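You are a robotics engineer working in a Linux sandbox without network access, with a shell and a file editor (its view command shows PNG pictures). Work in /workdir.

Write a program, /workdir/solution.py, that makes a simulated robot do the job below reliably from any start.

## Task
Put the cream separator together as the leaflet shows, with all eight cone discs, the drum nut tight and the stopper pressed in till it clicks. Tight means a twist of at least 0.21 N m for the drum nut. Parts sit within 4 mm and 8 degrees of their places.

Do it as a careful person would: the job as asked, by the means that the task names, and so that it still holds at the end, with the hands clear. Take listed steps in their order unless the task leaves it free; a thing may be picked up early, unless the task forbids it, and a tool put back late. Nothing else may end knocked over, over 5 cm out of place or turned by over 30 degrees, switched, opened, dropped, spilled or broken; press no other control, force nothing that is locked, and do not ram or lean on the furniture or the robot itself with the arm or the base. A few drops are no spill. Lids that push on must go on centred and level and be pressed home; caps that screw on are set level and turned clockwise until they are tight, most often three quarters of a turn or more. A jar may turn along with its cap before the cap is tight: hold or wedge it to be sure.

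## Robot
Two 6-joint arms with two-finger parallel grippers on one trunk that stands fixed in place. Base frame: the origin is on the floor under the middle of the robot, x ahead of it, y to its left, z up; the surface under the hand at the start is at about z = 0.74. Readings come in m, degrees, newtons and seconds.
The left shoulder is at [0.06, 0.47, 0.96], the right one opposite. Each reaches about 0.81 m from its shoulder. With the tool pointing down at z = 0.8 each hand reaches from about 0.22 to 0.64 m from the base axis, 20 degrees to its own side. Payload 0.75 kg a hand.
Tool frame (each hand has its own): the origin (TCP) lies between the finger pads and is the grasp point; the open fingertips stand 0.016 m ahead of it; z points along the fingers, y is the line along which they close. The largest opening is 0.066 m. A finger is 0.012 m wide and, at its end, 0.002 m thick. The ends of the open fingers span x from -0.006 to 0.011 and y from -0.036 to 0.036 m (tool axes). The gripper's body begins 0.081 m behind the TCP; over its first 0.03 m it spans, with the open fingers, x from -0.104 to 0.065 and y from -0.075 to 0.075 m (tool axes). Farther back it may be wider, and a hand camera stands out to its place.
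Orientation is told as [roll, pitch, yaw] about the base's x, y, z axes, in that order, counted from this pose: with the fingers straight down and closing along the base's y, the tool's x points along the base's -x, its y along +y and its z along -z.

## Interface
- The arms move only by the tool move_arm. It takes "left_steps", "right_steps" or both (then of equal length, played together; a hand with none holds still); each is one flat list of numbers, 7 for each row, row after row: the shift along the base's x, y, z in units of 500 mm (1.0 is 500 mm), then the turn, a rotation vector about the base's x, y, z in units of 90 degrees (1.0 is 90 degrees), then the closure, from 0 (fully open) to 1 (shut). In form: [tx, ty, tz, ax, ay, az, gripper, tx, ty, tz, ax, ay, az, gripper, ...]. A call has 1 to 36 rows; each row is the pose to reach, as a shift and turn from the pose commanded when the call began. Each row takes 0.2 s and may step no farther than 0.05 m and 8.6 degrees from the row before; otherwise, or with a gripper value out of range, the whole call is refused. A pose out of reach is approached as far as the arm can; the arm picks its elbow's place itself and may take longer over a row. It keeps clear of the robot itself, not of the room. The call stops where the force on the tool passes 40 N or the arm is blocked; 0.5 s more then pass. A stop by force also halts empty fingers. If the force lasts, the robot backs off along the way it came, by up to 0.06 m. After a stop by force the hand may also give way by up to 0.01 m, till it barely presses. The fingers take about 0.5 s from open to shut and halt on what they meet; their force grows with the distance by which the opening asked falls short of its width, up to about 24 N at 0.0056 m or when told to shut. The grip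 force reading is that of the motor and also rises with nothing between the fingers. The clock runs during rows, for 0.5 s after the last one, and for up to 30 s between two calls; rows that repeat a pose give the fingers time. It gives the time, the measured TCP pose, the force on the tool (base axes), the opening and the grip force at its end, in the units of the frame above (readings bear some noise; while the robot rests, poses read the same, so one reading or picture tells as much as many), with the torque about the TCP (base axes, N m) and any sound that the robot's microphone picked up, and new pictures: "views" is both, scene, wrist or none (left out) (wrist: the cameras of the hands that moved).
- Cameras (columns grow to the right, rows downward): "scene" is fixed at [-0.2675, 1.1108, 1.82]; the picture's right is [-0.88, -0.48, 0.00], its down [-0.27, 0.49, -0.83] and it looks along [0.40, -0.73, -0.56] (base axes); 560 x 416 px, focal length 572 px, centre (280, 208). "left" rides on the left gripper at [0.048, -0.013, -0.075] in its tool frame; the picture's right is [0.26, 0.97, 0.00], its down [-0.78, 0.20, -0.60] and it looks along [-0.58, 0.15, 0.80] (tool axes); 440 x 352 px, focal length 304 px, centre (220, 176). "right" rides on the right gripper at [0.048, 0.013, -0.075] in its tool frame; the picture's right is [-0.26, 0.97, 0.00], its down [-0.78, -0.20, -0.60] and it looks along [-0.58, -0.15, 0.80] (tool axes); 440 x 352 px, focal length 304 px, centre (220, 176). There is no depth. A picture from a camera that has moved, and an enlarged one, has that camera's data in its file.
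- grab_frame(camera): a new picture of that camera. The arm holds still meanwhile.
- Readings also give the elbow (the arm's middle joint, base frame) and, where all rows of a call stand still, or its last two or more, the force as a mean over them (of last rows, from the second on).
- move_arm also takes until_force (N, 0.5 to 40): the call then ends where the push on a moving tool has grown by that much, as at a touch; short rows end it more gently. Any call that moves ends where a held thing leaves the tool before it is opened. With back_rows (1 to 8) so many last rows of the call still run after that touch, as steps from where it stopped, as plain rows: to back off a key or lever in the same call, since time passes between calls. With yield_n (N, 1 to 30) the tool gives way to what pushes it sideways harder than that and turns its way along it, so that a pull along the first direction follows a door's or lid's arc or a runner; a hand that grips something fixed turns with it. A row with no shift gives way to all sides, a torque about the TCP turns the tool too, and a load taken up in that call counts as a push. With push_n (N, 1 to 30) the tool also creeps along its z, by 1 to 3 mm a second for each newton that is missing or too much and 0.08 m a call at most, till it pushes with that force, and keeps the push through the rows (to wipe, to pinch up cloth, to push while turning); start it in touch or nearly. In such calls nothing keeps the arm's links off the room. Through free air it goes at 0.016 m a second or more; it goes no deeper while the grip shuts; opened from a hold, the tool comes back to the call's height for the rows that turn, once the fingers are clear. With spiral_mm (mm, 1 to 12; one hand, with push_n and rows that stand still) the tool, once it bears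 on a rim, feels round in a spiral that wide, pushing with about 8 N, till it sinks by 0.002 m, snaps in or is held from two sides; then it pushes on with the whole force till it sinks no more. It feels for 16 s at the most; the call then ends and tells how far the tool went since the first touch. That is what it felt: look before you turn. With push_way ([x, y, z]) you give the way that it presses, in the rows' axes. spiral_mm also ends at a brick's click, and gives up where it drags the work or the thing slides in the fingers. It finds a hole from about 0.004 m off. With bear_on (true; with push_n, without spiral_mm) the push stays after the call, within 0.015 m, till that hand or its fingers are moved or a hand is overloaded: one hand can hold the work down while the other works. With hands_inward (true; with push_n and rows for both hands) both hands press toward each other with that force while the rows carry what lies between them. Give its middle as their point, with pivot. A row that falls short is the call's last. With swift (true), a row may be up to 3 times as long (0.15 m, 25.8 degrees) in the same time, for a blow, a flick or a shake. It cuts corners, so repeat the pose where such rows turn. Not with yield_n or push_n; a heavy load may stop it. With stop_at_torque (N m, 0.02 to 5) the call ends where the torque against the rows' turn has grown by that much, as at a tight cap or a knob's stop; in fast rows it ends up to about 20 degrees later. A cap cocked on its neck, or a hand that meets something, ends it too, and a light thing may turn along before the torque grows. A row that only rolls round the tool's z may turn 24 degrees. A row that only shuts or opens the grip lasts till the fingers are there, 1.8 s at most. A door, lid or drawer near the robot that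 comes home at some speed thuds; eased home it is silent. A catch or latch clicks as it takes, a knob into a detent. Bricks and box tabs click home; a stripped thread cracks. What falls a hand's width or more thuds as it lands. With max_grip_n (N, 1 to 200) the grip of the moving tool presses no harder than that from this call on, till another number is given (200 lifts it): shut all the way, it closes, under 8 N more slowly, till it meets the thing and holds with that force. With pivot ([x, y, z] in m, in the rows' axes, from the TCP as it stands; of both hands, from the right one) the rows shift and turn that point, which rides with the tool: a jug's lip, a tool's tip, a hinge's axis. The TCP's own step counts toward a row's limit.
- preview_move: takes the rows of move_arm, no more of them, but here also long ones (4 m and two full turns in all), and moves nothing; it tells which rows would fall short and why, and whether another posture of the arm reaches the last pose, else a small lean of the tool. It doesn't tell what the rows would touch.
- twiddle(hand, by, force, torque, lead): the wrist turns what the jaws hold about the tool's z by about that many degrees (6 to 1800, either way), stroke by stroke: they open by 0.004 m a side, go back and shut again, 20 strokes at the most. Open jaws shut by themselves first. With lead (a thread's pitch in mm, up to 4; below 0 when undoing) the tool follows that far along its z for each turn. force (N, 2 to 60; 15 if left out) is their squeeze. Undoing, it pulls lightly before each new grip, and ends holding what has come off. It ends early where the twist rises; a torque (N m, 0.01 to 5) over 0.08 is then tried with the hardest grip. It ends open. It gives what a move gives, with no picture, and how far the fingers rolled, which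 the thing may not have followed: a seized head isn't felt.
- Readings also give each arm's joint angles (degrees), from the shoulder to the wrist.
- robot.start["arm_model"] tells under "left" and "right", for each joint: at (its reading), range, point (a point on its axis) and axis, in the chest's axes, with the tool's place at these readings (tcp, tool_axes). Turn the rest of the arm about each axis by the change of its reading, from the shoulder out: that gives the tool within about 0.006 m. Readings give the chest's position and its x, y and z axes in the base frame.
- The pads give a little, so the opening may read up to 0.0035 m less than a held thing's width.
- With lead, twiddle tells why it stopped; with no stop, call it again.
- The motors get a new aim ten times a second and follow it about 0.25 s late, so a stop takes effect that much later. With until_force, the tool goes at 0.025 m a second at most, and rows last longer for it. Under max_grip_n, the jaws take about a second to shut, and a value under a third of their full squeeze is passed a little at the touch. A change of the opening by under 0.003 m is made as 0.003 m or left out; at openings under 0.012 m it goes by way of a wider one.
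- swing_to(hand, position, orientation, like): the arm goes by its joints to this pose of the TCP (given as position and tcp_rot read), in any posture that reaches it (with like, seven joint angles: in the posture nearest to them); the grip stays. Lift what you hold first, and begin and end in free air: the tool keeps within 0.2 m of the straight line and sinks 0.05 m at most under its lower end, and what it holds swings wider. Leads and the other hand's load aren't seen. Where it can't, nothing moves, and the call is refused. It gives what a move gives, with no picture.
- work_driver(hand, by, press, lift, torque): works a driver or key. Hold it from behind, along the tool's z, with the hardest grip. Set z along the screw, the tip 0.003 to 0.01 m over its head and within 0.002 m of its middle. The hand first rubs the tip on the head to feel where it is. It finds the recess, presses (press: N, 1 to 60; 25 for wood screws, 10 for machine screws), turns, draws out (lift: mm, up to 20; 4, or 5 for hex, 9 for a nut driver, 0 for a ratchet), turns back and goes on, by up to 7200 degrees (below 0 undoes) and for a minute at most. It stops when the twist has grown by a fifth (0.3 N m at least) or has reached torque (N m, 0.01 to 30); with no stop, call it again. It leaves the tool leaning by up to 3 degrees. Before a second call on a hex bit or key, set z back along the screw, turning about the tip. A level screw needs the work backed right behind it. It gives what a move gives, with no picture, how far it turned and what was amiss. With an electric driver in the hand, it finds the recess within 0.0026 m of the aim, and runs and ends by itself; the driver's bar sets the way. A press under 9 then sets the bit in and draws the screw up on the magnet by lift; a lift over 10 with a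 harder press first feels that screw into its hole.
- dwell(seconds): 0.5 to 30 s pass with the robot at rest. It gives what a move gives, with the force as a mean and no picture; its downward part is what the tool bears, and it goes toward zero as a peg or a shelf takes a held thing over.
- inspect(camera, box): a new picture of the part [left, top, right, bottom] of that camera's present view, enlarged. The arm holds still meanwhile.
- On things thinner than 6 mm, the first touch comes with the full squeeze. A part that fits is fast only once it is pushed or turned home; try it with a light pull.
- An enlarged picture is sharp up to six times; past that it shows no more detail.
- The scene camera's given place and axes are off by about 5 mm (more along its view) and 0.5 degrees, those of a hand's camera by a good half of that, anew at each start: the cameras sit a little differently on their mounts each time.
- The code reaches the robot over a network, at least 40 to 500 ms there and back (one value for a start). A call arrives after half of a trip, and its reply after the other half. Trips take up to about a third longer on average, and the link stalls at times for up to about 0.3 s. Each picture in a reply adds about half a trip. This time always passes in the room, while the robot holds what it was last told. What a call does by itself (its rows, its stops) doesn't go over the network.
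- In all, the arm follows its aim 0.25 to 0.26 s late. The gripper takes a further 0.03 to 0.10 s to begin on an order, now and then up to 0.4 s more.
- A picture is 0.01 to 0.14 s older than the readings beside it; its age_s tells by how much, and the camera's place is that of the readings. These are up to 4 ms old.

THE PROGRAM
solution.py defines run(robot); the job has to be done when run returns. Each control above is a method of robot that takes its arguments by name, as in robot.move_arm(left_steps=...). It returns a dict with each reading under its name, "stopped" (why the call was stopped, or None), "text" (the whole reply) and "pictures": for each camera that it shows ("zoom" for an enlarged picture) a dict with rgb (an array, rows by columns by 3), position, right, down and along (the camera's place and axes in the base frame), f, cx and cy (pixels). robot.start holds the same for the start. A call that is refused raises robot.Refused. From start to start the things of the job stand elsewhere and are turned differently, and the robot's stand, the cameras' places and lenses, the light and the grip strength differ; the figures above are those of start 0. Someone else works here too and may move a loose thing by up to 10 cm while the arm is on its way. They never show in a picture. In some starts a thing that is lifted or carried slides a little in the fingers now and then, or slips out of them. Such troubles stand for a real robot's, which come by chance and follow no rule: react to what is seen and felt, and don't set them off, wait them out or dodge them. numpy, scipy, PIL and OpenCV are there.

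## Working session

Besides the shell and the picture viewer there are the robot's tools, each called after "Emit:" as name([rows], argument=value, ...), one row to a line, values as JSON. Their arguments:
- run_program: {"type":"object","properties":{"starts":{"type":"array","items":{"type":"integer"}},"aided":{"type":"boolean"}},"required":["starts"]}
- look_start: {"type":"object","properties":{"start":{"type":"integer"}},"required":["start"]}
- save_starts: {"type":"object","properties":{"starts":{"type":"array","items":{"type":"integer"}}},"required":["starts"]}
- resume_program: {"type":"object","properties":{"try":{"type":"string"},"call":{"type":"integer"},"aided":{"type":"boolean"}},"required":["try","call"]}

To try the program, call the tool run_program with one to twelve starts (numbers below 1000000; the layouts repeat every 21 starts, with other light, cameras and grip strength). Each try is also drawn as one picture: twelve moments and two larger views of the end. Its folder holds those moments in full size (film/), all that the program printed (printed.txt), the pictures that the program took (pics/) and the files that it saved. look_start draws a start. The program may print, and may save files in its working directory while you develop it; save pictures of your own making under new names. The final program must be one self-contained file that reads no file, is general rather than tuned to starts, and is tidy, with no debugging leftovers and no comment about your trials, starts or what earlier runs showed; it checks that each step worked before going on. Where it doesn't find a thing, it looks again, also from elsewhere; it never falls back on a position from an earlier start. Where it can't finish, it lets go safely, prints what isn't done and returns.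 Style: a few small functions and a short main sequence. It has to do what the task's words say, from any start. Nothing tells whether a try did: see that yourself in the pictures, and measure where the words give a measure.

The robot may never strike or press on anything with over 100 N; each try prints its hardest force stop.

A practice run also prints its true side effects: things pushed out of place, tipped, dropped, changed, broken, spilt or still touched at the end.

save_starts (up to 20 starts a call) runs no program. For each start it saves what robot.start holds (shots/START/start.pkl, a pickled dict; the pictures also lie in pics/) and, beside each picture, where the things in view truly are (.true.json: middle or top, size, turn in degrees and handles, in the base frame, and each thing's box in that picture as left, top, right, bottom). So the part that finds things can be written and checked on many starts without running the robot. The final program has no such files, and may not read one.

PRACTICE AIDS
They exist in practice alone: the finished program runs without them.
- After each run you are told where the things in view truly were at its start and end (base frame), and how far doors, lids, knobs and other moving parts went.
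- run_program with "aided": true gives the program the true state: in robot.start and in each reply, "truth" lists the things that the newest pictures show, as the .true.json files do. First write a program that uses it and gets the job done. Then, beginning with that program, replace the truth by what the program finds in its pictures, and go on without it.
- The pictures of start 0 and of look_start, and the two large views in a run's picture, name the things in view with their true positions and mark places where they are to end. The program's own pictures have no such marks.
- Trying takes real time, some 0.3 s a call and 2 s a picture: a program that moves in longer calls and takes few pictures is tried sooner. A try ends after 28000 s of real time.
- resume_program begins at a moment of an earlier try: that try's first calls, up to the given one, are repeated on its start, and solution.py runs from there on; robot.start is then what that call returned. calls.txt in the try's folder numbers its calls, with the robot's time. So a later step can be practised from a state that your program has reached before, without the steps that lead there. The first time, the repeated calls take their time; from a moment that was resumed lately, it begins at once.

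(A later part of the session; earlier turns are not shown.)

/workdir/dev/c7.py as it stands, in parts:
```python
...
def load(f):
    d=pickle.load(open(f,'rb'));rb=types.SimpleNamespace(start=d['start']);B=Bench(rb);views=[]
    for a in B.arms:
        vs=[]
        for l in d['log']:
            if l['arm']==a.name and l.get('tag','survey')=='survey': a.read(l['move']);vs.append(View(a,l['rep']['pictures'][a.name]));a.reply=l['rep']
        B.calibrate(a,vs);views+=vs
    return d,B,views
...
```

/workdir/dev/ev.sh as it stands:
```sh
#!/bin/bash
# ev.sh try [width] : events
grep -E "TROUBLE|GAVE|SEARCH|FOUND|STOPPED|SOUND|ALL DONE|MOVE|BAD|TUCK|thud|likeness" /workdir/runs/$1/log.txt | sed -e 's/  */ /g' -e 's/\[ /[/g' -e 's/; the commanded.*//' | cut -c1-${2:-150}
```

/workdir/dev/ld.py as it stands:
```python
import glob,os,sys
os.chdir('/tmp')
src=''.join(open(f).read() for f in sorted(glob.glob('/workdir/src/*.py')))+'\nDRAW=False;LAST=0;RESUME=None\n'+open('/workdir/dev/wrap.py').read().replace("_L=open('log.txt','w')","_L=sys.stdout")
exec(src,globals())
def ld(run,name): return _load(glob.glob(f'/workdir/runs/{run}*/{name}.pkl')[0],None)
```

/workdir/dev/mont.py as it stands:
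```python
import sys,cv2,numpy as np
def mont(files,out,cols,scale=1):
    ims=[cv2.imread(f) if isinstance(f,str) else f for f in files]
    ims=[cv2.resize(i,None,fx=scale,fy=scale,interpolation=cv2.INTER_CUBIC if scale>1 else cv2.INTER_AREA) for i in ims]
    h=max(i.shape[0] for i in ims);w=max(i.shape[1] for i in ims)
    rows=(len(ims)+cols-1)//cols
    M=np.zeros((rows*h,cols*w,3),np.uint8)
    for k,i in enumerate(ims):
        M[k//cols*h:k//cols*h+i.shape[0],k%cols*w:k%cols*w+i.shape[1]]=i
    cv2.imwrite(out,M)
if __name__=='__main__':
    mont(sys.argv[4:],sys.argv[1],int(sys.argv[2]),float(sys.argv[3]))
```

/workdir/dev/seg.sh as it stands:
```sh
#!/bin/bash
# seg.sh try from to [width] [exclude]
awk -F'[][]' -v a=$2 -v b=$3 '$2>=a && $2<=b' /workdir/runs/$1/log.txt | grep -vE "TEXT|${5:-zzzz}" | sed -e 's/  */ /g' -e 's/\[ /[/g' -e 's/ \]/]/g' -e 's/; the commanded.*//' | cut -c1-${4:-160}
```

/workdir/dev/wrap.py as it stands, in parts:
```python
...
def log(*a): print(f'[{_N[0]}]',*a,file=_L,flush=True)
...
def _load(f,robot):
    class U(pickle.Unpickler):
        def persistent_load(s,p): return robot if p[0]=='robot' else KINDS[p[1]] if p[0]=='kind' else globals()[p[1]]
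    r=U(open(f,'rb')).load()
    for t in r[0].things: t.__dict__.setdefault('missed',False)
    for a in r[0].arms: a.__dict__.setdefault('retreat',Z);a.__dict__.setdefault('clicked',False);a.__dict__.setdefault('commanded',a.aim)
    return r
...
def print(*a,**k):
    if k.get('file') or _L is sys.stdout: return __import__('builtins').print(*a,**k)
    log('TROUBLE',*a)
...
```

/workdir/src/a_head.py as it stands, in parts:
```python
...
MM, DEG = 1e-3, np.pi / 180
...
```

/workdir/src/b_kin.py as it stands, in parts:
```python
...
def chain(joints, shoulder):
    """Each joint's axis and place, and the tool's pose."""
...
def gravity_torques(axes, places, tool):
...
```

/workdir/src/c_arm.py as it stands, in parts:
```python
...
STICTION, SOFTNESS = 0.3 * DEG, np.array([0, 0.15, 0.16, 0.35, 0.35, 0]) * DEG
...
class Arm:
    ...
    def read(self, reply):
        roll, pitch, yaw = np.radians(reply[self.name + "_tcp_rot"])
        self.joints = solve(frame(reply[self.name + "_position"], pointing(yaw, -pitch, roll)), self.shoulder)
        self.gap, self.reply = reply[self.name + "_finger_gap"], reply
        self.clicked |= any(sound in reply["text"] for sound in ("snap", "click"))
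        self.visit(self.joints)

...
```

```bash
cd /workdir; dev/seg.sh 054_start81 960 1003 170; echo; dev/seg.sh 054_start81 1055 1085 170
```

```text
[960] settle [0.9 -0.9 -1.8] -> [-0.1 0.6 -1.1] rot [-0. 0.3 0.1] calls 1 F [-8.3, -6.0, -0.5]
[961] look r free sup 0.64/419 ch [0.6 0.7 0. -0.1 -0.1 -1.7] drum nut rel [0.7 -0. 198.8] lean [-0.1 0.1] | peg:0.31/130/0
[961] settle [0.8 0.3 -0.2] -> [0.8 0.3 -0.2] rot [0.2 0.1 0.2] calls 0 F [1.7, 0.5, 1.8]
[962] grip 0.0 -> 30.6 33.1 moved [0.1 0. -0.]
[963] twist az -12 got -12 foot 198.0 F [-8.6, -13.5, 2.1] M [-0.11, 0.05, 0.13]
[964] straight to z 218.7 err [0.5 -0.3 -0.6] F [-7.8, -12.1, -0.1] gap 30.6 foot 197.8
[965] grip 47.2 -> 47.6 0.0 moved [-0.2 -0.1 -0.]
[968] settle [0.1 0.9 -2.6] -> [0.6 -0.4 0.6] rot [-0.2 -0.1 -0.2] calls 2 F [-14.9, -10.0, -3.4]
[969] look r free sup 0.64/420 ch [0.1 -0.7 0.3 -0.1 -0. -0.] drum nut rel [0.8 -0.5 198.1] lean [-0. 0.1] | peg:0.33/136/0
[971] settle [0.5 -0. 1.] -> [-0.1 -0.2 -0.7] rot [-0.3 0.2 0.4] calls 2 F [-15.2, -10.3, -2.7]
[972] grip 0.0 -> 30.1 32.8 moved [0.5 0.5 0.1]
[973] twist az -12 got -13 foot 197.8 F [-7.8, -14.2, -3.0] M [0.09, -0.01, 0.12]
[974] straight to z 218.1 err [1.1 -1. -0.5] F [-10.6, -15.9, -4.6] gap 29.9 foot 197.8
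[975] grip 47.2 -> 46.7 0.1 moved [-0.2 -0.3 -0.1]
[978] settle [2. 1.4 3.1] -> [-0.5 -0.4 -1.2] rot [-0.5 0.4 0.3] calls 2 F [-16.0, -10.8, -2.6]
[979] look r free sup 0.65/416 ch [-0.4 0.5 -0.2 -0.1 -0. 0.] drum nut rel [0.8 -0. 197.6] lean [-0. 0.1] | peg:0.35/123/0
[981] settle [0.2 -1.3 -0.6] -> [0.8 0. -0.] rot [0.3 0.1 0.9] calls 2 F [-4.7, -2.3, 0.2]
[982] grip 0.0 -> 31.1 33.2 moved [0. 0.1 0.]
[983] STOPPED stopped in row 9 (right hand): the torque grew by the amount asked
[983] twist az -12 got 63 foot 197.6 F [-8.6, -7.5, -3.2] M [0.07, -0.23, -0.08]
[984] straight to z 218.4 err [0.5 -0.1 0.9] F [-6.1, -5.2, -7.2] gap 29.9 foot 199.0
[985] grip 47.2 -> 46.7 0.0 moved [2.4 2.9 5.6]
[988] settle [0.9 4.5 15.3] -> [0.1 -1.6 -1.4] rot [-0.5 1. 1.8] calls 2 F [-13.3, -8.9, -1.7]
[989] look r free sup 0.65/413 ch [0. -1.1 -1.1 -0.2 -0.1 -2.4] drum nut rel [0.8 -0.7 198.] lean [-0.1 0.2] | 
[994] settle [0.2 -1.3 -1.] -> [1.7 -0.9 -0.] rot [-0.1 0.9 2.1] calls 5 F [-5.4, -4.2, 0.3]
[995] grip 0.0 -> 30.6 33.4 moved [0.2 0.4 0.1]
[996] STOPPED stopped in row 11 (right hand): the held thing left the tool
[996] TROUBLE the right arm stopped: stopped in row 11 (right hand): the held thing left the tool
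[998] grip 10.0 -> 9.9 0.1 moved [0.1 0.2 2.3]
[1000] grip 66.0 -> 66.0 0.0 moved [0.5 0.5 1.7]
[1001] go right [46. 18. 72. -1. 70. -3.] err [0.4 -1.2 -1.4] 0.8s
[1002] look r free sup 0.71/267 ch [-0.4 -0.3 0.1 0.2 -0.4 -0.] drum nut rel [-0.1 0.3 197.6] lean [-0.4 -0.3] | 
[1002] MOVED False drum nut rel [-0.1 0.3 197.6] lean [-0.4 -0.3] yaw -61 aside 0.5 over 0.2
[1002] MOVE drum nut [0.47, -0.045, 0.938] right cost 1.4 tilt 20 side 1 az 84 84 to drum base [0.471, -0.045]
[1003] grip 66.0 -> 66.0 0.0 moved [-0.3 -0.1 -0.]

[1056] settle [0.2 -1.6 -0.1] -> [0.2 0.2 -0.2] rot [0.2 0.8 0.8] calls 5 F [-3.8, -3.9, 2.4]
[1058] look r held sup 0.57/365 ch [0.1 0.1 -0.2 -0.5 0. 0.1] drum nut rel [0.5 0.1 197.8] lean [1.3 -0.1] | 
[1059] STOPPED stopped in row 6 (right hand): the torque grew by the amount asked
[1059] twist az 12 got 59 foot 197.2 F [-4.9, -3.6, 0.0] M [0.06, -0.13, -0.11]
[1061] grip 39.9 -> 39.8 0.1 moved [1. 1.3 5.3]
[1063] grip 66.0 -> 65.8 0.1 moved [-0. 0.3 0.4]
[1064] grip 66.0 -> 65.8 0.1 moved [0. 0. 0.5]
[1065] go right [37. 46. 37. 27. 88. -71.] err [-1.4 0.5 8.1] 1.5s
[1066] look r free sup 0.75/327 ch [-2. -4.6 -3.4 -0. -0.1 0.3] drum nut rel [0.7 -0.5 199.5] lean [-0.1 0.] | peg:0.48/115/1 peg:0.48/117/0 peg:0.48/139/0
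[1067] straight to z 231.6 err [0.1 -1.9 -3.4] F [17.9, 14.8, 2.1] gap 46.7 
[1072] settle [0. -1.9 -3.4] -> [-0.4 -0.1 -0.5] rot [0. -0.5 -0.7] calls 5 F [17.9, 12.5, 2.0]
[1073] straight to z 219.9 err [-1.2 0.1 4.4] F [1.0, 1.4, 3.4] gap 46.7 
[1074] settle [-1.1 0.1 4.4] -> [-0.5 -0.6 -0.1] rot [0.2 0.1 0.1] calls 1 F [-1.3, -0.5, 3.2]
[1075] look r free sup 0.65/414 ch [-0. -0.4 -1.1 -0.2 -0.1 0.] drum nut rel [0.7 -0.9 198.3] lean [-0.1 0.2] | peg:0.46/164/2
[1075] settle [-0.4 -0.7 0.] -> [-0.4 -0.7 0.] rot [0.3 0.4 0.] calls 0 F [-0.4, -0.6, 2.5]
[1076] grip 0.0 -> 30.6 33.1 moved [0.5 -0. -0.7]
[1077] STOPPED stopped in row 4 (right hand): the torque grew by the amount asked
[1077] twist az -12 got 93 foot 198.9 F [-10.3, -7.0, -4.4] M [0.01, -0.27, -0.07]
[1078] straight to z 219.2 err [2.1 0.3 9.1] F [-14.6, -12.1, -5.6] gap 29.9 foot 208.5
[1079] grip 47.2 -> 46.7 0.2 moved [1.2 3.5 6.1]
[1082] settle [-0.2 2.9 10.1] -> [1.1 1.5 2.3] rot [0.5 0. 0.5] calls 2 F [0.3, 0.4, 4.1]
[1083] look r free BAD sup 0.50/423 ch [0. 0. 0. 0. 0. 0.] drum nut rel [2.8 1. 208.5] lean [0. 0.] | peg:0.25/150/1
[1083] TROUBLE the drum nut is not where it was
```

```bash
cd /workdir; dev/seg.sh 054_start81 568 614 190
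```

```text
[568] likeness [0.678, -0.013, 0.74] 0 0.71 False
[568] likeness [0.679, -0.012, 0.737] 0 0.62 True
[568] likeness [0.701, 0.001, 0.74] 0 0.38 False
[568] likeness [0.687, -0.002, 0.737] 3 0.56 True
[568] likeness [0.683, -0.014, 0.739] 8 0.42 True
[568] likeness [0.664, -0.016, 0.75] 2 0.45 True
[568] likeness [0.671, -0.026, 0.748] 2 0.5 True
[568] likeness [0.674, -0.015, 0.752] 0 0.54 False
[568] likeness [0.678, -0.012, 0.738] 0 0.62 True
[568] likeness [0.668, -0.033, 0.752] 0 0.38 False
[568] likeness [0.674, -0.02, 0.743] 8 0.57 True
[568] likeness [0.683, -0.0, 0.752] 0 0.43 False
[568] likeness [0.677, -0.013, 0.74] 5 0.6 True
[568] likeness [0.692, -0.023, 0.752] 0 0.29 False
[568] likeness [0.678, -0.012, 0.739] 1 0.53 True
[569] go right [32. 45. 61. 9. 46. -22.] err [2.8 -3.9 3.6] 6.7s
[570] look r free sup 0.78/442 ch [0.1 -0.5 -0.2 0.1 0.3 -0.] necked disc rel [208.6 33.9 -0.5] lean [0.3 -0.1] | 
[570] truth [0.681, -0.019, 0.759] [0.74, 0.778] yaw 15.0 tilt 0 est [0.6792, -0.0118, 0.7584] 0
[570] FOUND necked disc [0.679, -0.012, 0.74]
[570] MOVED False necked disc rel [208.6 33.9 -0.5] lean [0.3 -0.1] yaw -0 aside 211.2 over -154.3
[570] MOVE stopper [0.691, -0.196, 0.745] right cost 9.7 tilt 50 side 1 az 48 48 to mark [0.701, -0.036]
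[571] grip 66.0 -> 65.5 0.1 moved [-1.8 0.1 -4.1]
[572] go right [17. 49. 60. 44. 34. -62.] err [1.3 0.1 2.3] 1.4s
[573] look r free sup 0.60/197 ch [1.5 0.8 -0. -0.2 0.1 -1.5] stopper rel [222.4 -149.8 4.5] lean [0.2 0.3] | 
[574] straight to z 125.0 err [0.5 -0.6 1.4] F [-14.4, -3.6, 3.2] gap 39.6 
[574] settle [0.5 -0.6 1.4] -> [0.5 -0.6 1.4] rot [-0.1 0. 0.2] calls 0 F [-14.4, -3.6, 3.2]
[575] straight to z 107.0 err [0.2 -1.7 -3.7] F [-4.3, -2.0, 3.8] gap 39.6 
[578] settle [0.1 -1.8 -3.7] -> [0.4 0.2 0.4] rot [-0.3 0.4 0.2] calls 3 F [-12.3, -4.3, 1.1]
[579] look r free sup 0.67/281 ch [-1.2 -1.2 0.2 0.1 -0.1 1.1] stopper rel [221.3 -151. 4.7] lean [0.1 0.1] | 
[584] settle [2. 1. -0.3] -> [-0.8 0.3 -1.1] rot [0.3 0.6 2.9] calls 5 F [-3.1, 0.5, 1.8]
[585] grip 0.0 -> 22.1 33.3 moved [-0.1 -0.1 -0.2]
[587] go right [29. 60. 43. 44. 24. -53.] err [0.8 -1.2 1.1] 2.2s
[588] straight to z 144.3 err [0.3 -2.1 -1.8] F [-2.5, -1.2, 3.8] gap 22.1 foot 44.2
[589] settle [-0.2 -2.2 0.] -> [-0.1 0.3 -0.4] rot [0.2 -0.2 0.3] calls 1 F [-4.4, -2.6, 4.1]
[590] straight to z 130.0 err [0.2 1.3 2.4] F [-13.2, -5.2, 5.8] gap 22.1 foot 34.3
[592] settle [0.6 1.3 0.] -> [0.6 -0.1 -1.9] rot [-0.2 0.3 -0.4] calls 2 F [3.0, 1.4, 2.1]
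[593] straight to z 127.7 err [-0.7 0.9 -0.5] F [2.8, 0.7, 0.9] gap 22.1 foot 28.9
[598] settle [-0.1 0.6 5.5] -> [0.4 0.4 -0.] rot [0.1 -0.9 0.3] calls 5 F [2.9, 1.7, 2.4]
[599] straight to z 121.7 err [0.7 -0.6 2.3] F [-14.1, -8.9, 4.0] gap 22.1 foot 25.9
[600] straight to z 121.7 err [-3.1 2.6 0.4] F [-16.5, -8.8, 3.7] gap 22.1 foot 23.9
[601] straight to z 158.1 err [0.6 -0.4 0.7] F [-0.4, 0.4, -7.3] gap 22.1 foot 60.5
[601] MOVE laydown
[605] go right [-42. 24. 100. -6. 54. 68.] err [2. -1.8 1.] 5.5s
[606] straight to z 78.0 err [-0.4 1.1 0.3] F [1.6, -1.0, 4.0] gap 22.1 foot 4.9
[608] settle [0.4 -2. 2.2] -> [1.1 -0.9 0.7] rot [0.2 -0.1 0.2] calls 1 F [-3.4, 4.8, 4.0]
[610] SOUND thud
[610] grip 32.1 -> 32.0 0.0 moved [-0.8 0.7 -0.1]
[612] grip 66.0 -> 66.0 0.1 moved [0.8 0.1 1.]
[612] MOVED laydown [0.377, -0.759, 0.75] [-17.7 -54.4]
[613] go right [-39. 20. 103. -1. 57. 57.] err [0.9 0.4 -0.4] 0.7s
[614] look r free BAD sup 0.18/302 ch [0. 0. 0. 0. 0. 0.] stopper rel [-75.1 -656.9 5.9] lean [-17.7 -54.4] | 
```

```bash
cd /workdir; grep -h STOPPED runs/054_start81/log.txt | head -3; cat runs/053_start0/printed.txt | head -40; dev/seg.sh 054_start79 152 176 190; python3 dev/mont.py /tmp/m.png 2 1.2 runs/054_start81/pics/000_scene.png runs/054_start79/pics/000_scene.png  runs/054_start73/pics/000_scene.png runs/054_start78/pics/000_scene.png; ls runs/054_start81/film | head -20
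```

```text
[983] STOPPED stopped in row 9 (right hand): the torque grew by the amount asked; the commanded pose is now the measured one
[996] STOPPED stopped in row 11 (right hand): the held thing left the tool; the commanded pose is now the measured one
[1021] STOPPED stopped in row 6 (right hand): the torque grew by the amount asked; the commanded pose is now the measured one
out [ 444.7 -216.7 1060.7] [-0.8, 1.2, -0.1]  
stop [ 447.  -212.9 1060. ] [-0.8, 1.2, 0.3] stopped in row 2 (right hand): the force on the tool changed by as much as was asked; the commanded pose now lies on the row's line, as far along as t 
stay [ 447.2 -212.8 1059.8] [-0.7, 1.2, 0.3]  
up20 [ 444.3 -215.2 1079.6] [-0.7, 1.2, 0.3]  
dn20 [ 447.3 -213.7 1055.2] [-1.0, 1.5, 0.3]  
stop [ 447.1 -215.8 1052.3] [-1.2, 1.8, 0.3] stopped in row 1 (right hand): the force on the tool changed by as much as was asked; the commanded pose now lies on the row's line, as far along as t 
stay [ 447.1 -215.7 1052.4] [-1.2, 1.8, 0.3]  
up20 [ 446.7 -216.  1074.9] [-0.9, 1.5, 0.3]  
dn20 [ 449.7 -213.7 1054.8] [-0.9, 1.4, 0.3]  
stop [ 448.4 -211.9 1054.6] [-1.0, 1.5, 0.3] stopped in row 2 (right hand): the force on the tool changed by as much as was asked; the commanded pose now lies on the row's line, as far along as t 
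stay [ 448.4 -212.  1054.6] [-1.0, 1.5, 0.3]  
up20 [ 445.7 -213.9 1075.2] [-1.0, 1.5, 0.3]  
dn20 [ 448.6 -212.1 1052. ] [-1.1, 1.7, 0.3]  
stop [ 448.9 -213.5 1048.6] [-1.3, 1.9, 0.4] stopped in row 1 (right hand): the force on the tool changed by as much as was asked; the commanded pose now lies on the row's line, as far along as t 
stay [ 448.6 -213.8 1050.4] [-1.3, 2.0, 0.3]  
up20 [ 447.3 -214.5 1075.4] [-1.0, 1.4, 0.3]  
dn20 [ 450.2 -212.6 1052.9] [-1.1, 1.6, 0.3]  
[152] grip 66.0 -> 66.0 0.1 moved [0.1 0.7 0.5]
[153] go right [32. 12. 97. -3. 53. 12.] err [-0.4 2.3 2.2] 1.0s
[154] look r free sup 0.72/380 ch [-0.2 -0.2 -0. -0.6 0.9 0.] sealing ring rel [-0.2 -0.2 118.] lean [0.9 0.6] | carr:0.29/182/1
[154] truth [0.523, -0.2, 0.86] [0.858, 0.862] yaw -116.0 tilt 0 est [0.5301, -0.1988, 0.86] 4
[154] CHECKPOINT 2 472s
[154] STEP 2 disc carrier
[154] MOVE disc carrier [0.706, -0.201, 0.74] right cost 8.0 tilt 38 side 1 az 36 60 to drum base [0.53, -0.199]
[155] grip 66.0 -> 66.0 0.1 moved [-0.8 0. -1.3]
[156] go right [20. 59. 43. 15. 44. -22.] err [0.6 1.9 4.4] 2.0s
[157] look r free sup 0.37/426 ch [-4.1 -2.2 0.5 0. -0.1 -2.4] disc carrier rel [171.3 -5. 0.6] lean [-0.1 0.] | 
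[157] truth [0.698, -0.203, 0.769] [0.74, 0.798] yaw 6.0 tilt 0 est [0.7015, -0.2035, 0.7696] -2
[158] straight to z 80.5 err [1.4 -0.3 -0.8] F [2.9, -0.7, 3.5] gap 36.0 
[161] settle [1.4 -0.4 -0.8] -> [0.3 -0.2 1.3] rot [-0.4 0.7 0.1] calls 3 F [-7.3, -1.2, 0.7]
[162] straight to z 49.5 err [-0.9 -1.4 -1.3] F [1.9, 1.3, 4.0] gap 36.0 
[163] settle [-0.9 -1.5 -1.3] -> [-0.3 -0.3 -1.5] rot [0.3 -0.3 -0.2] calls 1 F [-4.1, -0.5, 3.9]
[164] look r free sup 0.42/763 ch [2.9 1.9 -0.5 0.2 0. 0.1] disc carrier rel [174.2 -3.1 0.1] lean [-0. -0.1] | 
[164] truth [0.698, -0.203, 0.769] [0.74, 0.798] yaw 6.0 tilt 0 est [0.7044, -0.2017, 0.7691] -2
[169] settle [-2.7 -2.2 -0.2] -> [0.1 -1.4 -1.] rot [0.9 -1.3 -0.7] calls 5 F [-5.5, -1.7, 2.1]
[170] grip 0.0 -> 19.9 33.0 moved [-0.2 1.4 -0.]
[172] look r held sup 0.45/620 ch [0.1 -0.2 0.7 0. 0.5 0.] disc carrier rel [173.7 -5. 18.5] lean [0.6 0.6] | 
[172] truth [0.697, -0.206, 0.789] [0.759, 0.818] yaw 0.0 tilt 0 est [0.7043, -0.2033, 0.7875] -2
[173] STOPPED stopped in row 9 (right hand): the held thing left the tool
[173] SOUND thud
[173] TROUBLE the right arm stopped: stopped in row 9 (right hand): the held thing left the tool
[174] go right [21. 16. 86. 33. 51. -52.] err [-0.8 2.3 20.4] 3.9s
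[174] TROUBLE the disc carrier has slipped out
[176] grip 10.0 -> 10.0 0.0 moved [-0.6 0.9 0.6]
00_0s.png
01_57s.png
02_156s.png
03_252s.png
04_404s.png
05_629s.png
06_876s.png
07_1158s.png
08_1486s.png
09_1837s.png
10_2264s.png
11_2649s.png
```

View /workdir/runs/054_start81/film.png

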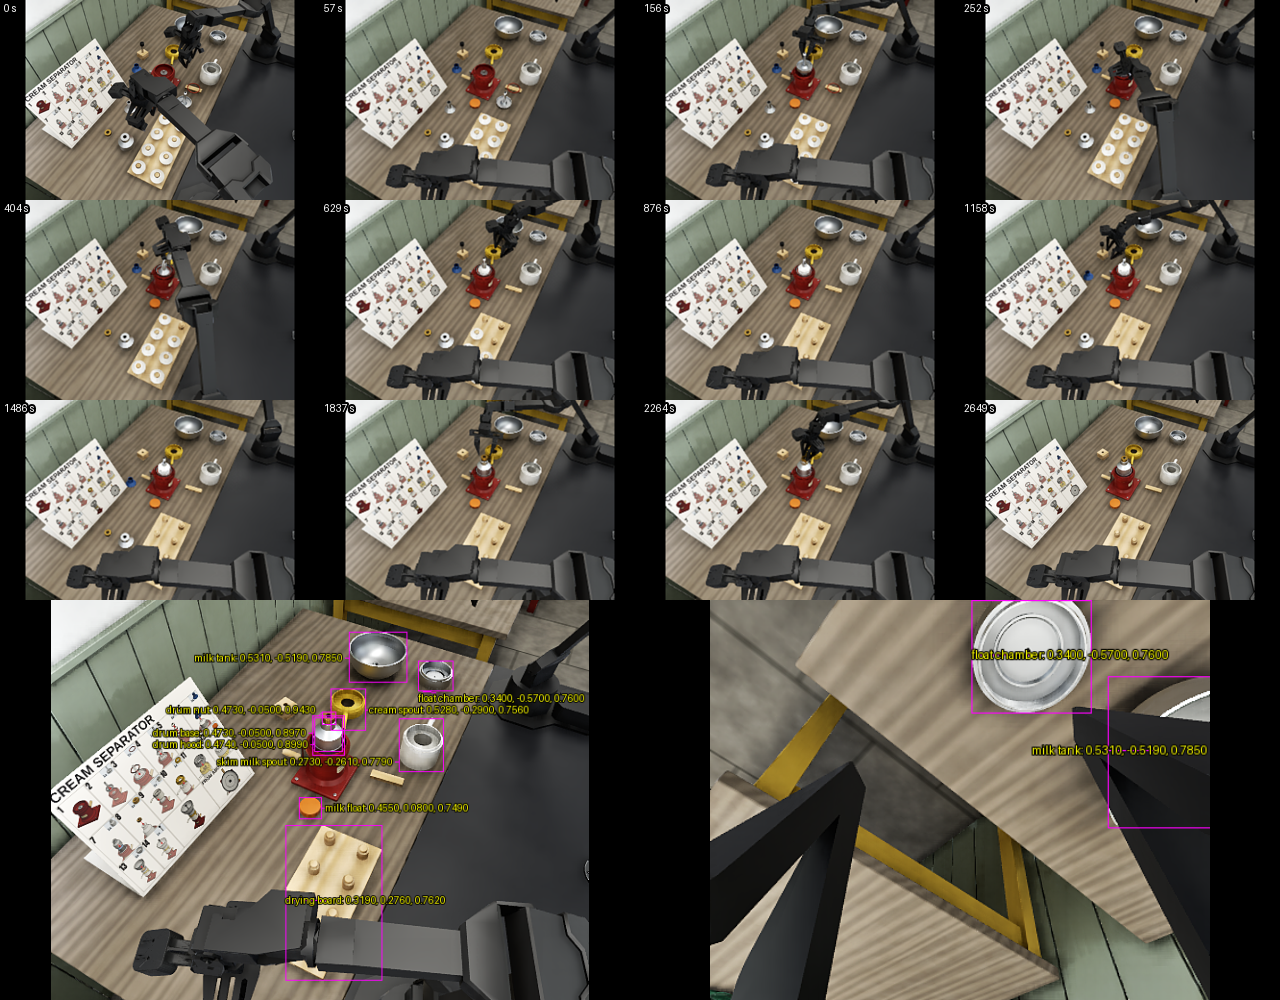

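```bash
cd /workdir; cat > /tmp/t8.py <<'EOF'
exec(open('/workdir/dev/ld.py').read())
np.set_printoptions(precision=2)
for run,ns in (('054_start81',(961,969,979,989,1002,1058,1066,1075,1083)),('054_start82',None),('054_start78',None)):
    fs=sorted(glob.glob(f'/workdir/runs/{run}/v_*.pkl'))
    if ns is None:
        n0={'054_start82':890,'054_start78':931}[run];ns=[n for n in (int(f[-8:-4]) for f in fs) if n0-25<n<n0+25]
    for n in ns:
        b,arm,pic,thing,a=_load(f'/workdir/runs/{run}/v_{n:04d}.pkl',None)
        sag=SOFTNESS*gravity_torques(*chain(arm.joints,arm.shoulder))
        print(run,n,(arm.joints/DEG).round(),'slack',arm.slack/DEG,'sag',sag/DEG,'aim-meas',((arm.aim-chain(arm.joints,arm.shoulder)[2])[:3,3]/MM).round(1))
EOF
python3 /tmp/t8.py; ls runs/054_start81/pics | head -5; ls shots | head -30 | tr '\n' ' '
```

```text
054_start81 961 [ 36.  44.  47.  27.  81. -75.] slack [-0.15  0.43 -0.29  0.49  0.49  0.12] sag [ 0.    1.4   0.64 -0.11  0.03  0.  ] aim-meas [ 1.9  0.  15.2]
054_start81 969 [ 36.  44.  47.  27.  81. -75.] slack [-0.17  0.43 -1.33  0.24  1.09  0.5 ] sag [ 0.    1.39  0.64 -0.11  0.03  0.  ] aim-meas [ 3.5  1.4 16.6]
054_start81 979 [ 36.  44.  46.  27.  82. -75.] slack [-0.28  0.13 -0.45  0.6   0.5  -0.13] sag [ 0.    1.4   0.64 -0.11  0.03  0.  ] aim-meas [ 4.1 -0.8 13.7]
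054_start81 989 [ 36.  46.  43.  27.  84. -75.] slack [ 0.25 -0.6   3.17 -1.65 -1.67 -0.05] sag [ 0.    1.41  0.63 -0.11  0.03  0.  ] aim-meas [ 0.8 -2.4 -1.5]
054_start81 1002 [46. 18. 72. -1. 70. -3.] slack [-0.01  0.53  1.29  0.31  0.07 -0.08] sag [ 0.    1.1   0.66  0.    0.08 -0.  ] aim-meas [-5.3 -2.7  4.3]
054_start81 1058 [ 42.  41.  50.  12.  76. -46.] slack [ 0.44  0.39  1.92 -1.56 -1.62  0.1 ] sag [ 0.    1.37  0.65 -0.05  0.06  0.  ] aim-meas [-3.3  1.4 -4.3]
054_start81 1066 [ 36.  46.  35.  28.  89. -70.] slack [ 0.32 -0.72  3.83 -1.38 -0.45 -0.75] sag [ 0.    1.41  0.63 -0.11  0.04 -0.  ] aim-meas [ 2.1 -0.8 -2.7]
054_start81 1075 [ 36.  43.  48.  28.  80. -75.] slack [ 0.37 -0.63  3.29 -1.27 -2.03 -0.44] sag [ 0.    1.39  0.64 -0.11  0.03  0.  ] aim-meas [ 0.1 -2.3 -7.5]
054_start81 1083 [ 36.  45.  42.  28.  84. -74.] slack [ 0.02  0.22  1.7  -0.72 -1.1  -0.04] sag [ 0.    1.41  0.64 -0.11  0.03 -0.  ] aim-meas [-0.1 -2.7 -7.2]
054_start82 866 [  29.   23.   78.   -1.   79. -103.] slack [-0.15  0.32 -0.91  0.    1.1  -0.34] sag [ 0.    1.12  0.61  0.    0.   -0.  ] aim-meas [ 0.3  0.9 17.7]
054_start82 872 [  29.   23.   77.   -1.   79. -103.] slack [-0.11  0.27 -0.75  0.    0.85 -0.13] sag [0.   1.12 0.61 0.   0.   0.  ] aim-meas [ 0.4  1.2 17.2]
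054_start82 880 [  29.   23.   78.   -1.   79. -103.] slack [-0.13  0.27 -0.46  0.    0.65 -0.28] sag [ 0.    1.12  0.61  0.    0.   -0.  ] aim-meas [ 0.   0.9 17.1]
054_start82 887 [  29.   23.   78.   -1.   79. -104.] slack [-0.13  0.27 -0.52  0.    0.41 -0.25] sag [0.   1.12 0.61 0.   0.   0.  ] aim-meas [ 0.3  1.3 18.1]
054_start82 896 [  29.   23.   77.   -1.   80. -103.] slack [ 0.36  0.17  2.52 -1.34 -2.65  1.16] sag [0.   1.12 0.61 0.   0.   0.  ] aim-meas [-1.6  2.   1.9]
054_start82 906 [ 25.  22.  60.  -1.  97. -97.] slack [-0.22  0.73  1.19  0.04  0.02  0.55] sag [0.   1.11 0.62 0.   0.   0.  ] aim-meas [ 0.1 -1.6 -1.6]
054_start82 910 [-10.  -3. 137.  -0.  46.  98.] slack [ 0.16  0.4   2.23 -0.8  -4.06  0.53] sag [ 0.    0.56  0.45  0.    0.   -0.  ] aim-meas [-2.4 -1.1 -9.5]
054_start82 914 [ -9.   3. 139.  -1.  38.  99.] slack [ 0.45  0.72  2.09 -0.71 -4.43  1.  ] sag [0.   0.6  0.39 0.   0.   0.  ] aim-meas [-2.   2.1 -9.3]
054_start78 909 [ 19.  28.  69.   3.  83. -96.] slack [ 0.05  0.25 -0.55  0.09  0.42 -0.12] sag [ 0.    1.19  0.62 -0.01  0.   -0.  ] aim-meas [ 0.2  2.4 18.1]
054_start78 915 [ 19.  28.  69.   3.  82. -96.] slack [ 0.02  0.3  -0.74  0.09  0.76 -0.08] sag [ 0.    1.19  0.62 -0.01  0.   -0.  ] aim-meas [ 0.1  2.2 18.6]
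054_start78 923 [ 19.  28.  69.   3.  82. -96.] slack [ 0.09  0.3  -0.45  0.09  0.58  0.01] sag [ 0.    1.19  0.62 -0.01  0.   -0.  ] aim-meas [-0.6  3.  17.8]
054_start78 929 [ 19.  28.  69.   3.  82. -96.] slack [ 0.06  0.3  -0.72  0.09  0.88 -0.15] sag [ 0.    1.2   0.62 -0.01  0.    0.  ] aim-meas [-0.4  2.5 18.9]
054_start78 937 [ 19.  28.  69.   3.  83. -96.] slack [ 0.46  0.    2.67 -1.36 -2.88  1.11] sag [ 0.    1.2   0.62 -0.01  0.    0.  ] aim-meas [-2.4  3.1  2.6]
054_start78 947 [ 15.  23.  59.   3.  98. -52.] slack [-0.01  0.12  2.35  0.   -0.95  0.56] sag [ 0.    1.13  0.62 -0.01  0.   -0.  ] aim-meas [-3.1 -1.4  7.4]
054_start78 950 [ -6.   5. 127.  -5.  56. -32.] slack [-0.35  0.12  0.26  0.6  -0.96 -0.  ] sag [ 0.    0.69  0.45  0.01 -0.03  0.  ] aim-meas [ -2.   -1.  -10.2]
000_left.json
000_left.png
000_right.json
000_right.png
000_scene.json
0 1 10 11 12 13 14 15 16 17 18 19 2 3 4 5 6 7 8 9 
```

```bash
cd /workdir; ls runs/052_start0; cut -c1-250 runs/052_start0/printed.txt | head -50; ls runs/052_start0/*.py; dev/ev.sh 051_start70 140 | grep -E "STOPPED|TROUBLE"
```

```text
calls.txt
film
film.png
pics
printed.txt
solution.py
start [ 325.6 -136.2 1059. ] [-0.9, 0.7, 0.2]  
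out [ 475.5 -236.5 1060.2] [-0.7, 1.3, -0.1]  
up [ 476.5 -236.1 1080.2] [-0.7, 1.2, 0.0]  
stop [ 477.9 -235.8 1076.7] [-1.4, -0.2, -65.4]  
stay [ 478.3 -235.5 1076.2] [-1.3, -0.2, -65.5]  
up20 [ 476.2 -236.6 1099.5] [-1.1, -0.2, -65.5]  
dn20 [ 478.6 -235.2 1071.4] [-1.8, -0.3, -65.5]  
stop [ 477.1 -235.6 1072.6] [-1.0, 1.8, -0.2]  
stay [ 477.1 -235.6 1072.8] [-1.0, 1.8, -0.1]  
up20 [ 476.4 -235.8 1098.6] [-0.7, 1.2, 0.0]  
dn20 [ 479.8 -234.1 1072.3] [-1.0, 1.8, 0.0]  
stop [ 477.9 -235.4 1072.1] [-2.1, -0.3, -65.6]  
stay [ 477.9 -235.4 1072.3] [-2.1, -0.3, -65.6]  
up20 [ 476.7 -236.  1098.7] [-1.3, -0.3, -65.6]  
dn20 [ 479.2 -234.9 1071.7] [-2.0, -0.3, -65.6]  
stop [ 477.4 -235.4 1072. ] [-1.0, 1.6, -0.3]  
stay [ 477.3 -235.4 1072.2] [-1.0, 1.7, -0.1]  
up20 [ 475.3 -236.6 1099.4] [-0.7, 1.0, 0.0]  
dn20 [ 478.4 -234.7 1071.9] [-1.0, 1.7, 0.0]  
far [ 505.  -219.8 1078.6] [-0.6, 1.0, 0.0]  SHORT
stay [ 505.1 -219.7 1078.7] [-0.6, 1.0, 0.0]  
back [ 431.8 -261.2 1075.4] [-0.8, 1.3, 0.1]  
far [ 506.2 -219.  1077. ] [-0.7, 1.0, 0.1]  SHORT
stay [ 506.2 -219.  1077.3] [-0.6, 1.0, 0.1]  
back [ 433.  -260.4 1075.5] [-0.8, 1.3, 0.3]  
runs/052_start0/solution.py
[169] STOPPED stopped in row 12 (right hand): the arm was blocked
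[627] TROUBLE the cone disc is not where it was
[1125] TROUBLE the fingers missed the drum nut
[1156] TROUBLE the drum nut is not where it was
[1264] STOPPED stopped in row 27 (right hand): the torque grew by the amount asked
[1273] STOPPED stopped in row 3 (right hand): the torque grew by the amount asked
[1345] TROUBLE the cream spout is not where it was
[1479] STOPPED stopped in row 5 (right hand): the held thing left the tool
[1479] TROUBLE the right arm stopped: stopped in row 5 (right hand): the held thing left the tool
[1480] TROUBLE the bowl has slipped out
```

```bash
cd /workdir; cat > /tmp/t8.py <<'EOF'
exec(open('/workdir/dev/ld.py').read())
import re
np.set_printoptions(precision=1)
for run in sys.argv[1:]:
    fs=sorted(glob.glob(f'/workdir/runs/{run}/v_*.pkl'));N=[int(f[-8:-4]) for f in fs]
    for l in open(f'/workdir/runs/{run}/log.txt'):
        if 'STOPPED' in l:
            n0=int(re.match(r'\[(\d+)',l)[1]);print(run,l[:100].strip())
            for n in [n for n in N if n<n0][-2:]+[n for n in N if n>n0][:3]:
                b,arm,pic,thing,a=_load(f'/workdir/runs/{run}/v_{n:04d}.pkl',None)
                print('   ',n,arm.name,(arm.joints/DEG).round(),'slack',arm.slack/DEG,'aim-meas',((arm.aim-chain(arm.joints,arm.shoulder)[2])[:3,3]/MM).round(1))
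EOF
python3 /tmp/t8.py 051_start70 051_start71 054_start79
```

```text
051_start70 [169] STOPPED stopped in row 12 (right hand): the arm was blocked; the commanded pose is now the mea
    160 right [ 13.   6. 106.  23.  57. -67.] slack [ 0.1  0.1 -0.5  0.1  0.5  0.3] aim-meas [0.6 3.1 5.3]
    163 right [ 38.  10. 116. -39.  23.  61.] slack [ 0.5  0.2  0.2 -0.7 -0.4  0.9] aim-meas [-1.   6.1 11.8]
    172 right [16. 55. 48.  5. 55. -8.] slack [ 2.4 -0.   0.6  2.5 -0.4 -0.5] aim-meas [-15.8  28.7  -4.3]
    181 right [15. 57. 51.  6. 50. -9.] slack [ 2.4  0.1  2.5  2.5 -0.1 -0.4] aim-meas [-14.9  29.9  -1.8]
    185 right [15. 56. 49.  6. 54. -8.] slack [ 2.4  0.1  3.6  2.5 -0.6 -0.4] aim-meas [-11.9  30.8  18.9]
051_start70 [1264] STOPPED stopped in row 27 (right hand): the torque grew by the amount asked; the commanded po
    1252 right [  28.   22.   79.    2.   78. -103.] slack [ 5.7  2.2 -0.8 -3.1  1.4  5.2] aim-meas [-16.9  34.   -5.2]
    1261 right [  28.   22.   79.    2.   78. -102.] slack [ 5.7  2.2 -0.8 -3.2  1.4  5.4] aim-meas [-17.1  34.4  -5. ]
    1270 right [  28.   21.   80.    2.   77. -102.] slack [ 3.4 -1.8  5.1  2.6 -6.5  2. ] aim-meas [-17.   30.    3.7]
    1279 right [ 23.  21.  60.   3.  96. -96.] slack [ 3.4 -1.8  7.2  2.6 -6.9  2. ] aim-meas [-15.4  30.5   1.4]
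    1282 right [ -3.   1. 135.  -8.  48. -65.] slack [ 6.1 -4.   7.   0.9 -6.7  6.1] aim-meas [-18.3  30.2  -7.2]
051_start70 [1273] STOPPED stopped in row 3 (right hand): the torque grew by the amount asked; the commanded pos
    1261 right [  28.   22.   79.    2.   78. -102.] slack [ 5.7  2.2 -0.8 -3.2  1.4  5.4] aim-meas [-17.1  34.4  -5. ]
    1270 right [  28.   21.   80.    2.   77. -102.] slack [ 3.4 -1.8  5.1  2.6 -6.5  2. ] aim-meas [-17.   30.    3.7]
    1279 right [ 23.  21.  60.   3.  96. -96.] slack [ 3.4 -1.8  7.2  2.6 -6.9  2. ] aim-meas [-15.4  30.5   1.4]
    1282 right [ -3.   1. 135.  -8.  48. -65.] slack [ 6.1 -4.   7.   0.9 -6.7  6.1] aim-meas [-18.3  30.2  -7.2]
    1289 right [  0.   6. 137. -12.  40. -59.] slack [ 6.8 -2.6  6.2 -0.4 -6.9  7.6] aim-meas [-16.1  30.2  -6.2]
051_start70 [1479] STOPPED stopped in row 5 (right hand): the held thing left the tool; the commanded pose is no
    1475 right [-13.  45.  68.  -4.  60. -45.] slack [  3.3  -6.4  14.2  -2.1 -11.7   5.3] aim-meas [-15.1  32.1  -1.5]
    1478 right [-13.  43.  66.  -3.  63. -45.] slack [  3.3  -6.9  14.5  -2.1 -11.6   5.3] aim-meas [-8.4 29.8 20.5]
    1486 right [ 23.   7.  66.   7.  96. -22.] slack [ 6.1 -2.6  5.3 -4.2 -6.5  6.5] aim-meas [-9.8 28.3  0.8]
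    1488 right [33.  5. 69. -1. 91. 33.] slack [ 7.1 -2.6  5.3 -6.1 -6.5  7.6] aim-meas [-15.6  27.5   4.6]
    1490 right [ 21.  26.  37.   6. 119. -70.] slack [  3.6  -6.4  12.3  -6.1 -10.5   4.1] aim-meas [-12.3  27.8  -0.4]
051_start71 [769] STOPPED stopped in row 18 (right hand): the torque grew by the amount asked; the commanded pos
    760 right [ 37.  35.  57.   2.  88. -96.] slack [-0.1  0.3 -0.6  0.3  0.7 -0.1] aim-meas [-1.   0.8 21.2]
    767 right [ 37.  35.  57.   2.  88. -96.] slack [-0.2  0.4 -1.   0.3  1.  -0.1] aim-meas [ 0.4  0.9 21.2]
    774 right [ 37.  35.  58.   3.  87. -96.] slack [-0.2  0.5 -1.6  0.3  1.3  0.5] aim-meas [ 0.2  1.7 24. ]
    782 right [ 34.  31.  46.   3. 103. -64.] slack [-0.1  1.4 -3.5  0.3  2.   1.5] aim-meas [ 1.4 -0.  28.8]
    785 right [ 34.   7. 124.   3.  49. -98.] slack [-0.1 -0.7 -1.1  0.3  1.6  0.8] aim-meas [1.4 4.2 9.5]
051_start71 [776] STOPPED stopped in row 8 (right hand): the torque grew by the amount asked; the commanded pose
    767 right [ 37.  35.  57.   2.  88. -96.] slack [-0.2  0.4 -1.   0.3  1.  -0.1] aim-meas [ 0.4  0.9 21.2]
    774 right [ 37.  35.  58.   3.  87. -96.] slack [-0.2  0.5 -1.6  0.3  1.3  0.5] aim-meas [ 0.2  1.7 24. ]
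    782 right [ 34.  31.  46.   3. 103. -64.] slack [-0.1  1.4 -3.5  0.3  2.   1.5] aim-meas [ 1.4 -0.  28.8]
    785 right [ 34.   7. 124.   3.  49. -98.] slack [-0.1 -0.7 -1.1  0.3  1.6  0.8] aim-meas [1.4 4.2 9.5]
    788 right [ 34.  10. 128.   3.  42. -99.] slack [-0.1 -0.8 -1.2  0.3  1.4  0.8] aim-meas [2.8 2.2 8.6]
054_start79 [173] STOPPED stopped in row 9 (right hand): the held thing left the tool; the commanded pose is now
    164 right [ 19.  62.  48.  18.  36. -26.] slack [-0.1 -0.2  0.   0.4  0.1 -0.4] aim-meas [ 4.5 -0.6 13.2]
    172 right [ 19.  60.  49.  18.  36. -25.] slack [-0.1 -0.1  0.   1.   0.3 -1. ] aim-meas [ 7.8  1.4 34.2]
    180 right [ 18.  17.  83.  18.  70. -57.] slack [ 0.2  1.4  1.  -1.1 -1.2  0.4] aim-meas [  1.5  -3.2 -14.1]
    182 right [31. 20. 76. -3. 76. 10.] slack [-0.1  1.3  1.4  0.6 -0.9  0.1] aim-meas [ 0.9  2.7 -9.4]
    185 right [ 40.  25.  81. -29.  64.  65.] slack [-0.5  1.3  1.   1.4 -1.9  0.1] aim-meas [ -0.1   2.2 -13.3]
```

```bash
cd /workdir; grep -E "^\[4[0-9]\] (drum nut|stopper|housing|float|necked|block|bowl|disc)" runs/054_start73/log.txt | cut -c1-100; grep -E "STEP|MOVE " runs/054_start73/log.txt | grep -v cone | cut -c1-150; cat shots/10/pics/*scene.true.json | python3 -c "
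import json,sys
d=json.load(sys.stdin)
for t in (d if isinstance(d,list) else d.get('things',d)):
    if 'cone' not in t['name']: print(t['name'],t.get('centre'),t.get('yaw'))
"; cat dev/dry.py; grep -c "" runs/054_start73/log.txt; grep -n "nut:" runs/054_start73/log.txt | cut -c1-20 | head -3
```

```text
[46] housing [0.4715, -0.0457, 0.74] 1
[46] bowl [0.7312, -0.3471, 0.7405] 1
[46] float chamber [0.419, -0.5278, 0.74] -1
[46] disc carrier [0.5879, 0.07, 0.7399] 0
[46] necked disc [0.5683, 0.317, 0.7389] 0
[46] float [0.6176, 0.1821, 0.7399] 0
[46] stopper [0.6791, -0.1647, 0.7446] 0
[46] block [0.6786, -0.1646, 0.74] -109
[46] drum nut [0.5814, -0.0161, 0.7399] 0
[46] STEP 0 drum base
[46]  MOVE drum base [0.288, -0.004, 0.74] right cost 1.5 tilt 30 side 1 az 96 96 to housing [0.472, -0.046]
[91] STEP 1 sealing ring
[91]  MOVE sealing ring [0.342, -0.116, 0.752] left cost 2.0 tilt 30 side 1 az 348 0 to drum base [0.471, -0.046]
[149] STEP 2 disc carrier
[149]  MOVE disc carrier [0.588, 0.07, 0.74] left cost 2.7 tilt 38 side 1 az 312 312 to drum base [0.471, -0.045]
[576] STEP 11 necked disc
[576]  MOVE necked disc [0.568, 0.317, 0.739] left cost 2.2 tilt 38 side 1 az 264 312 to drum base [0.472, -0.045]
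[615] STEP 12 drum hood
[615]  MOVE drum hood [0.469, 0.287, 0.739] left cost 2.2 tilt 38 side 1 az 96 312 to drum base [0.472, -0.045]
[681] STEP 13 drum nut
drum base [0.29, -0.007, 0.787] -144.0
sealing ring [0.342, -0.119, 0.754] -90.0
disc carrier [0.59, 0.064, 0.769] 10.0
necked top disc [0.573, 0.311, 0.759] 114.0
drum hood [0.474, 0.282, 0.777] -111.0
skim milk spout [0.285, -0.319, 0.779] -101.0
cream spout [0.532, -0.284, 0.756] -85.0
milk float [0.622, 0.175, 0.749] 47.0
exec(open('/workdir/dev/ld.py').read())
log=lambda *a:0
RT=[]
def goto(b,arm,goal,what,load=()):
    t0=time.time()
    other=b.left if arm is b.right else b.right;other.joints=posture(other,*PARKED[other.name])
    try:
        rows=route(arm,goal,b.points(),load)
        c=min(room(arm,r,arm.gap,b.points(),load)[1].min() for r in rows)
        if time.time()-t0>2.5 or c<5*MM: print('      slow/tight route',what,f'{time.time()-t0:.1f}s rows {len(rows)} body {c/MM:.0f}')
    except Trouble as e: print('      NO ROUTE',what,(arm.joints/DEG).round(),(goal/DEG).round())
    arm.joints=goal
def move(b,t,h,work=None):
    if work: return
    if t.kind.slender and not h.place.fasten: return lay(b,t,h)
    if h.place.anchor not in b.stack or h.cost>4: print('  ',t.name,t.place()[:2].round(2).tolist(),h.arm.name,f'cost {h.cost:.1f} tilt {h.tilt/DEG:.0f} az {h.taking/DEG:.0f} {h.putting/DEG:.0f} to {h.place.anchor.name}',h.place.anchor.place()[:2].round(2).tolist()) if t.name!='cone disc' or h.cost>8 else 0
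    if ROUTES:
        arm,k,pl=h.arm,t.kind,h.place;g=t.stance()@hand_on(k,h.tilt,h.side,h.taking);arm.gap=FULL_GAP
        goto(b,arm,arm.joints_for(nudged(g,headroom(k)*line_up(b,t,h))),'to '+t.name)
        t.suppose(inverse(g)@t.pose(),(0,0,0),(0,0,0),arm);arm.gap=k.grip[3];arm.joints=arm.raised(arm.joints_for(g),g[2,3]+HOVER+(t.stand.kind.height-k.rest if t.stand else 0))
        goto(b,arm,arm.joints_for(tool_for(t,h,pl.top+HOVER)),'with '+t.name,[solid(apply(t.local(),k.skin[::3]))])
        j=arm.joints_for(tool_for(t,h,pl.release or pl.seat));arm.joints=arm.raised(j,TABLE+max(pl.top,pl.seat+k.height)+35*MM);arm.gap=FULL_GAP
    t.suppose(frame((0,0,0),turn((h.place.yaw or 0)*Z)),(0,0,0));expect(t,h.place)
    if ROUTES:
        arm=b.nearest_arm(t.place())
        j=next(b.viewpoints(arm,t.place()+.7*k.height*Z,.2),None)
        if j is None: print('      NO VIEW',t.name)
        else: goto(b,arm,j,'view '+t.name)
    return True
def lay(b,t,h):
    t0=time.time();t.holder=h.arm;t.stand=None;t.base=inverse(h.arm.tool())@t.base
    try: lying,tilt=lying_place(b,t,h)
    except Trouble as e: print('   NO LAY');t.suppose(t.pose(),(0,0,0));return
    t.suppose(lying,(0,0,0));c=taking_costs(b,t)[b.right].min(axis=(1,2))
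    print('     lay',t.middle()[:2].round(2).tolist(),'yaw',round(bearing(lying[:3,2])/DEG),'tilt',round(tilt/DEG),{round(x/DEG):round(y,1) for x,y in zip(TILTS,c) if y<99},f'{time.time()-t0:.0f}s');return True
def push(b,later,t):
    t0=time.time();h,e=plan_push(b,later,t,b.named("stopper")[0]);way=e and e.place.at(0)-h.place.at(0)
    if way is None or h.cost==np.inf: print('   NO PUSH',t.name);return False
    print('   push',t.name,t.place()[:2].round(2).tolist(),(way[:2]/MM).round(),f'cost {h.cost:.1f} tilt {h.tilt/DEG:.0f} az {h.taking/DEG:.0f} {h.putting/DEG:.0f} {time.time()-t0:.0f}s');t.suppose(nudged(t.pose(),way-8*MM*unit(way)),(0,0,0));lay(b,b.named('stopper')[0],h);return True
ROUTES=not os.environ.get('NOROUTE')
for tr in sys.argv[1:]:
    b=ld(tr,'ck_0')[0];t0=time.time();print('==',tr,'housing',b.stack[0].place().round(3).tolist(),flush=True)
    for steps,ahead,limit in ((DRUM,DRUM+COVERS,2*HARD-3),(COVERS,COVERS,EASY)):
        make_way(b,ahead,limit);print('   --')
        for s in steps:
            try: assemble(b,s)
            except Trouble as e: print('   FAIL',e);t=s.part(b);expect(t,s.place(b));b.stack.append(t)
    print(f'   {time.time()-t0:.0f}s',flush=True)
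682
```

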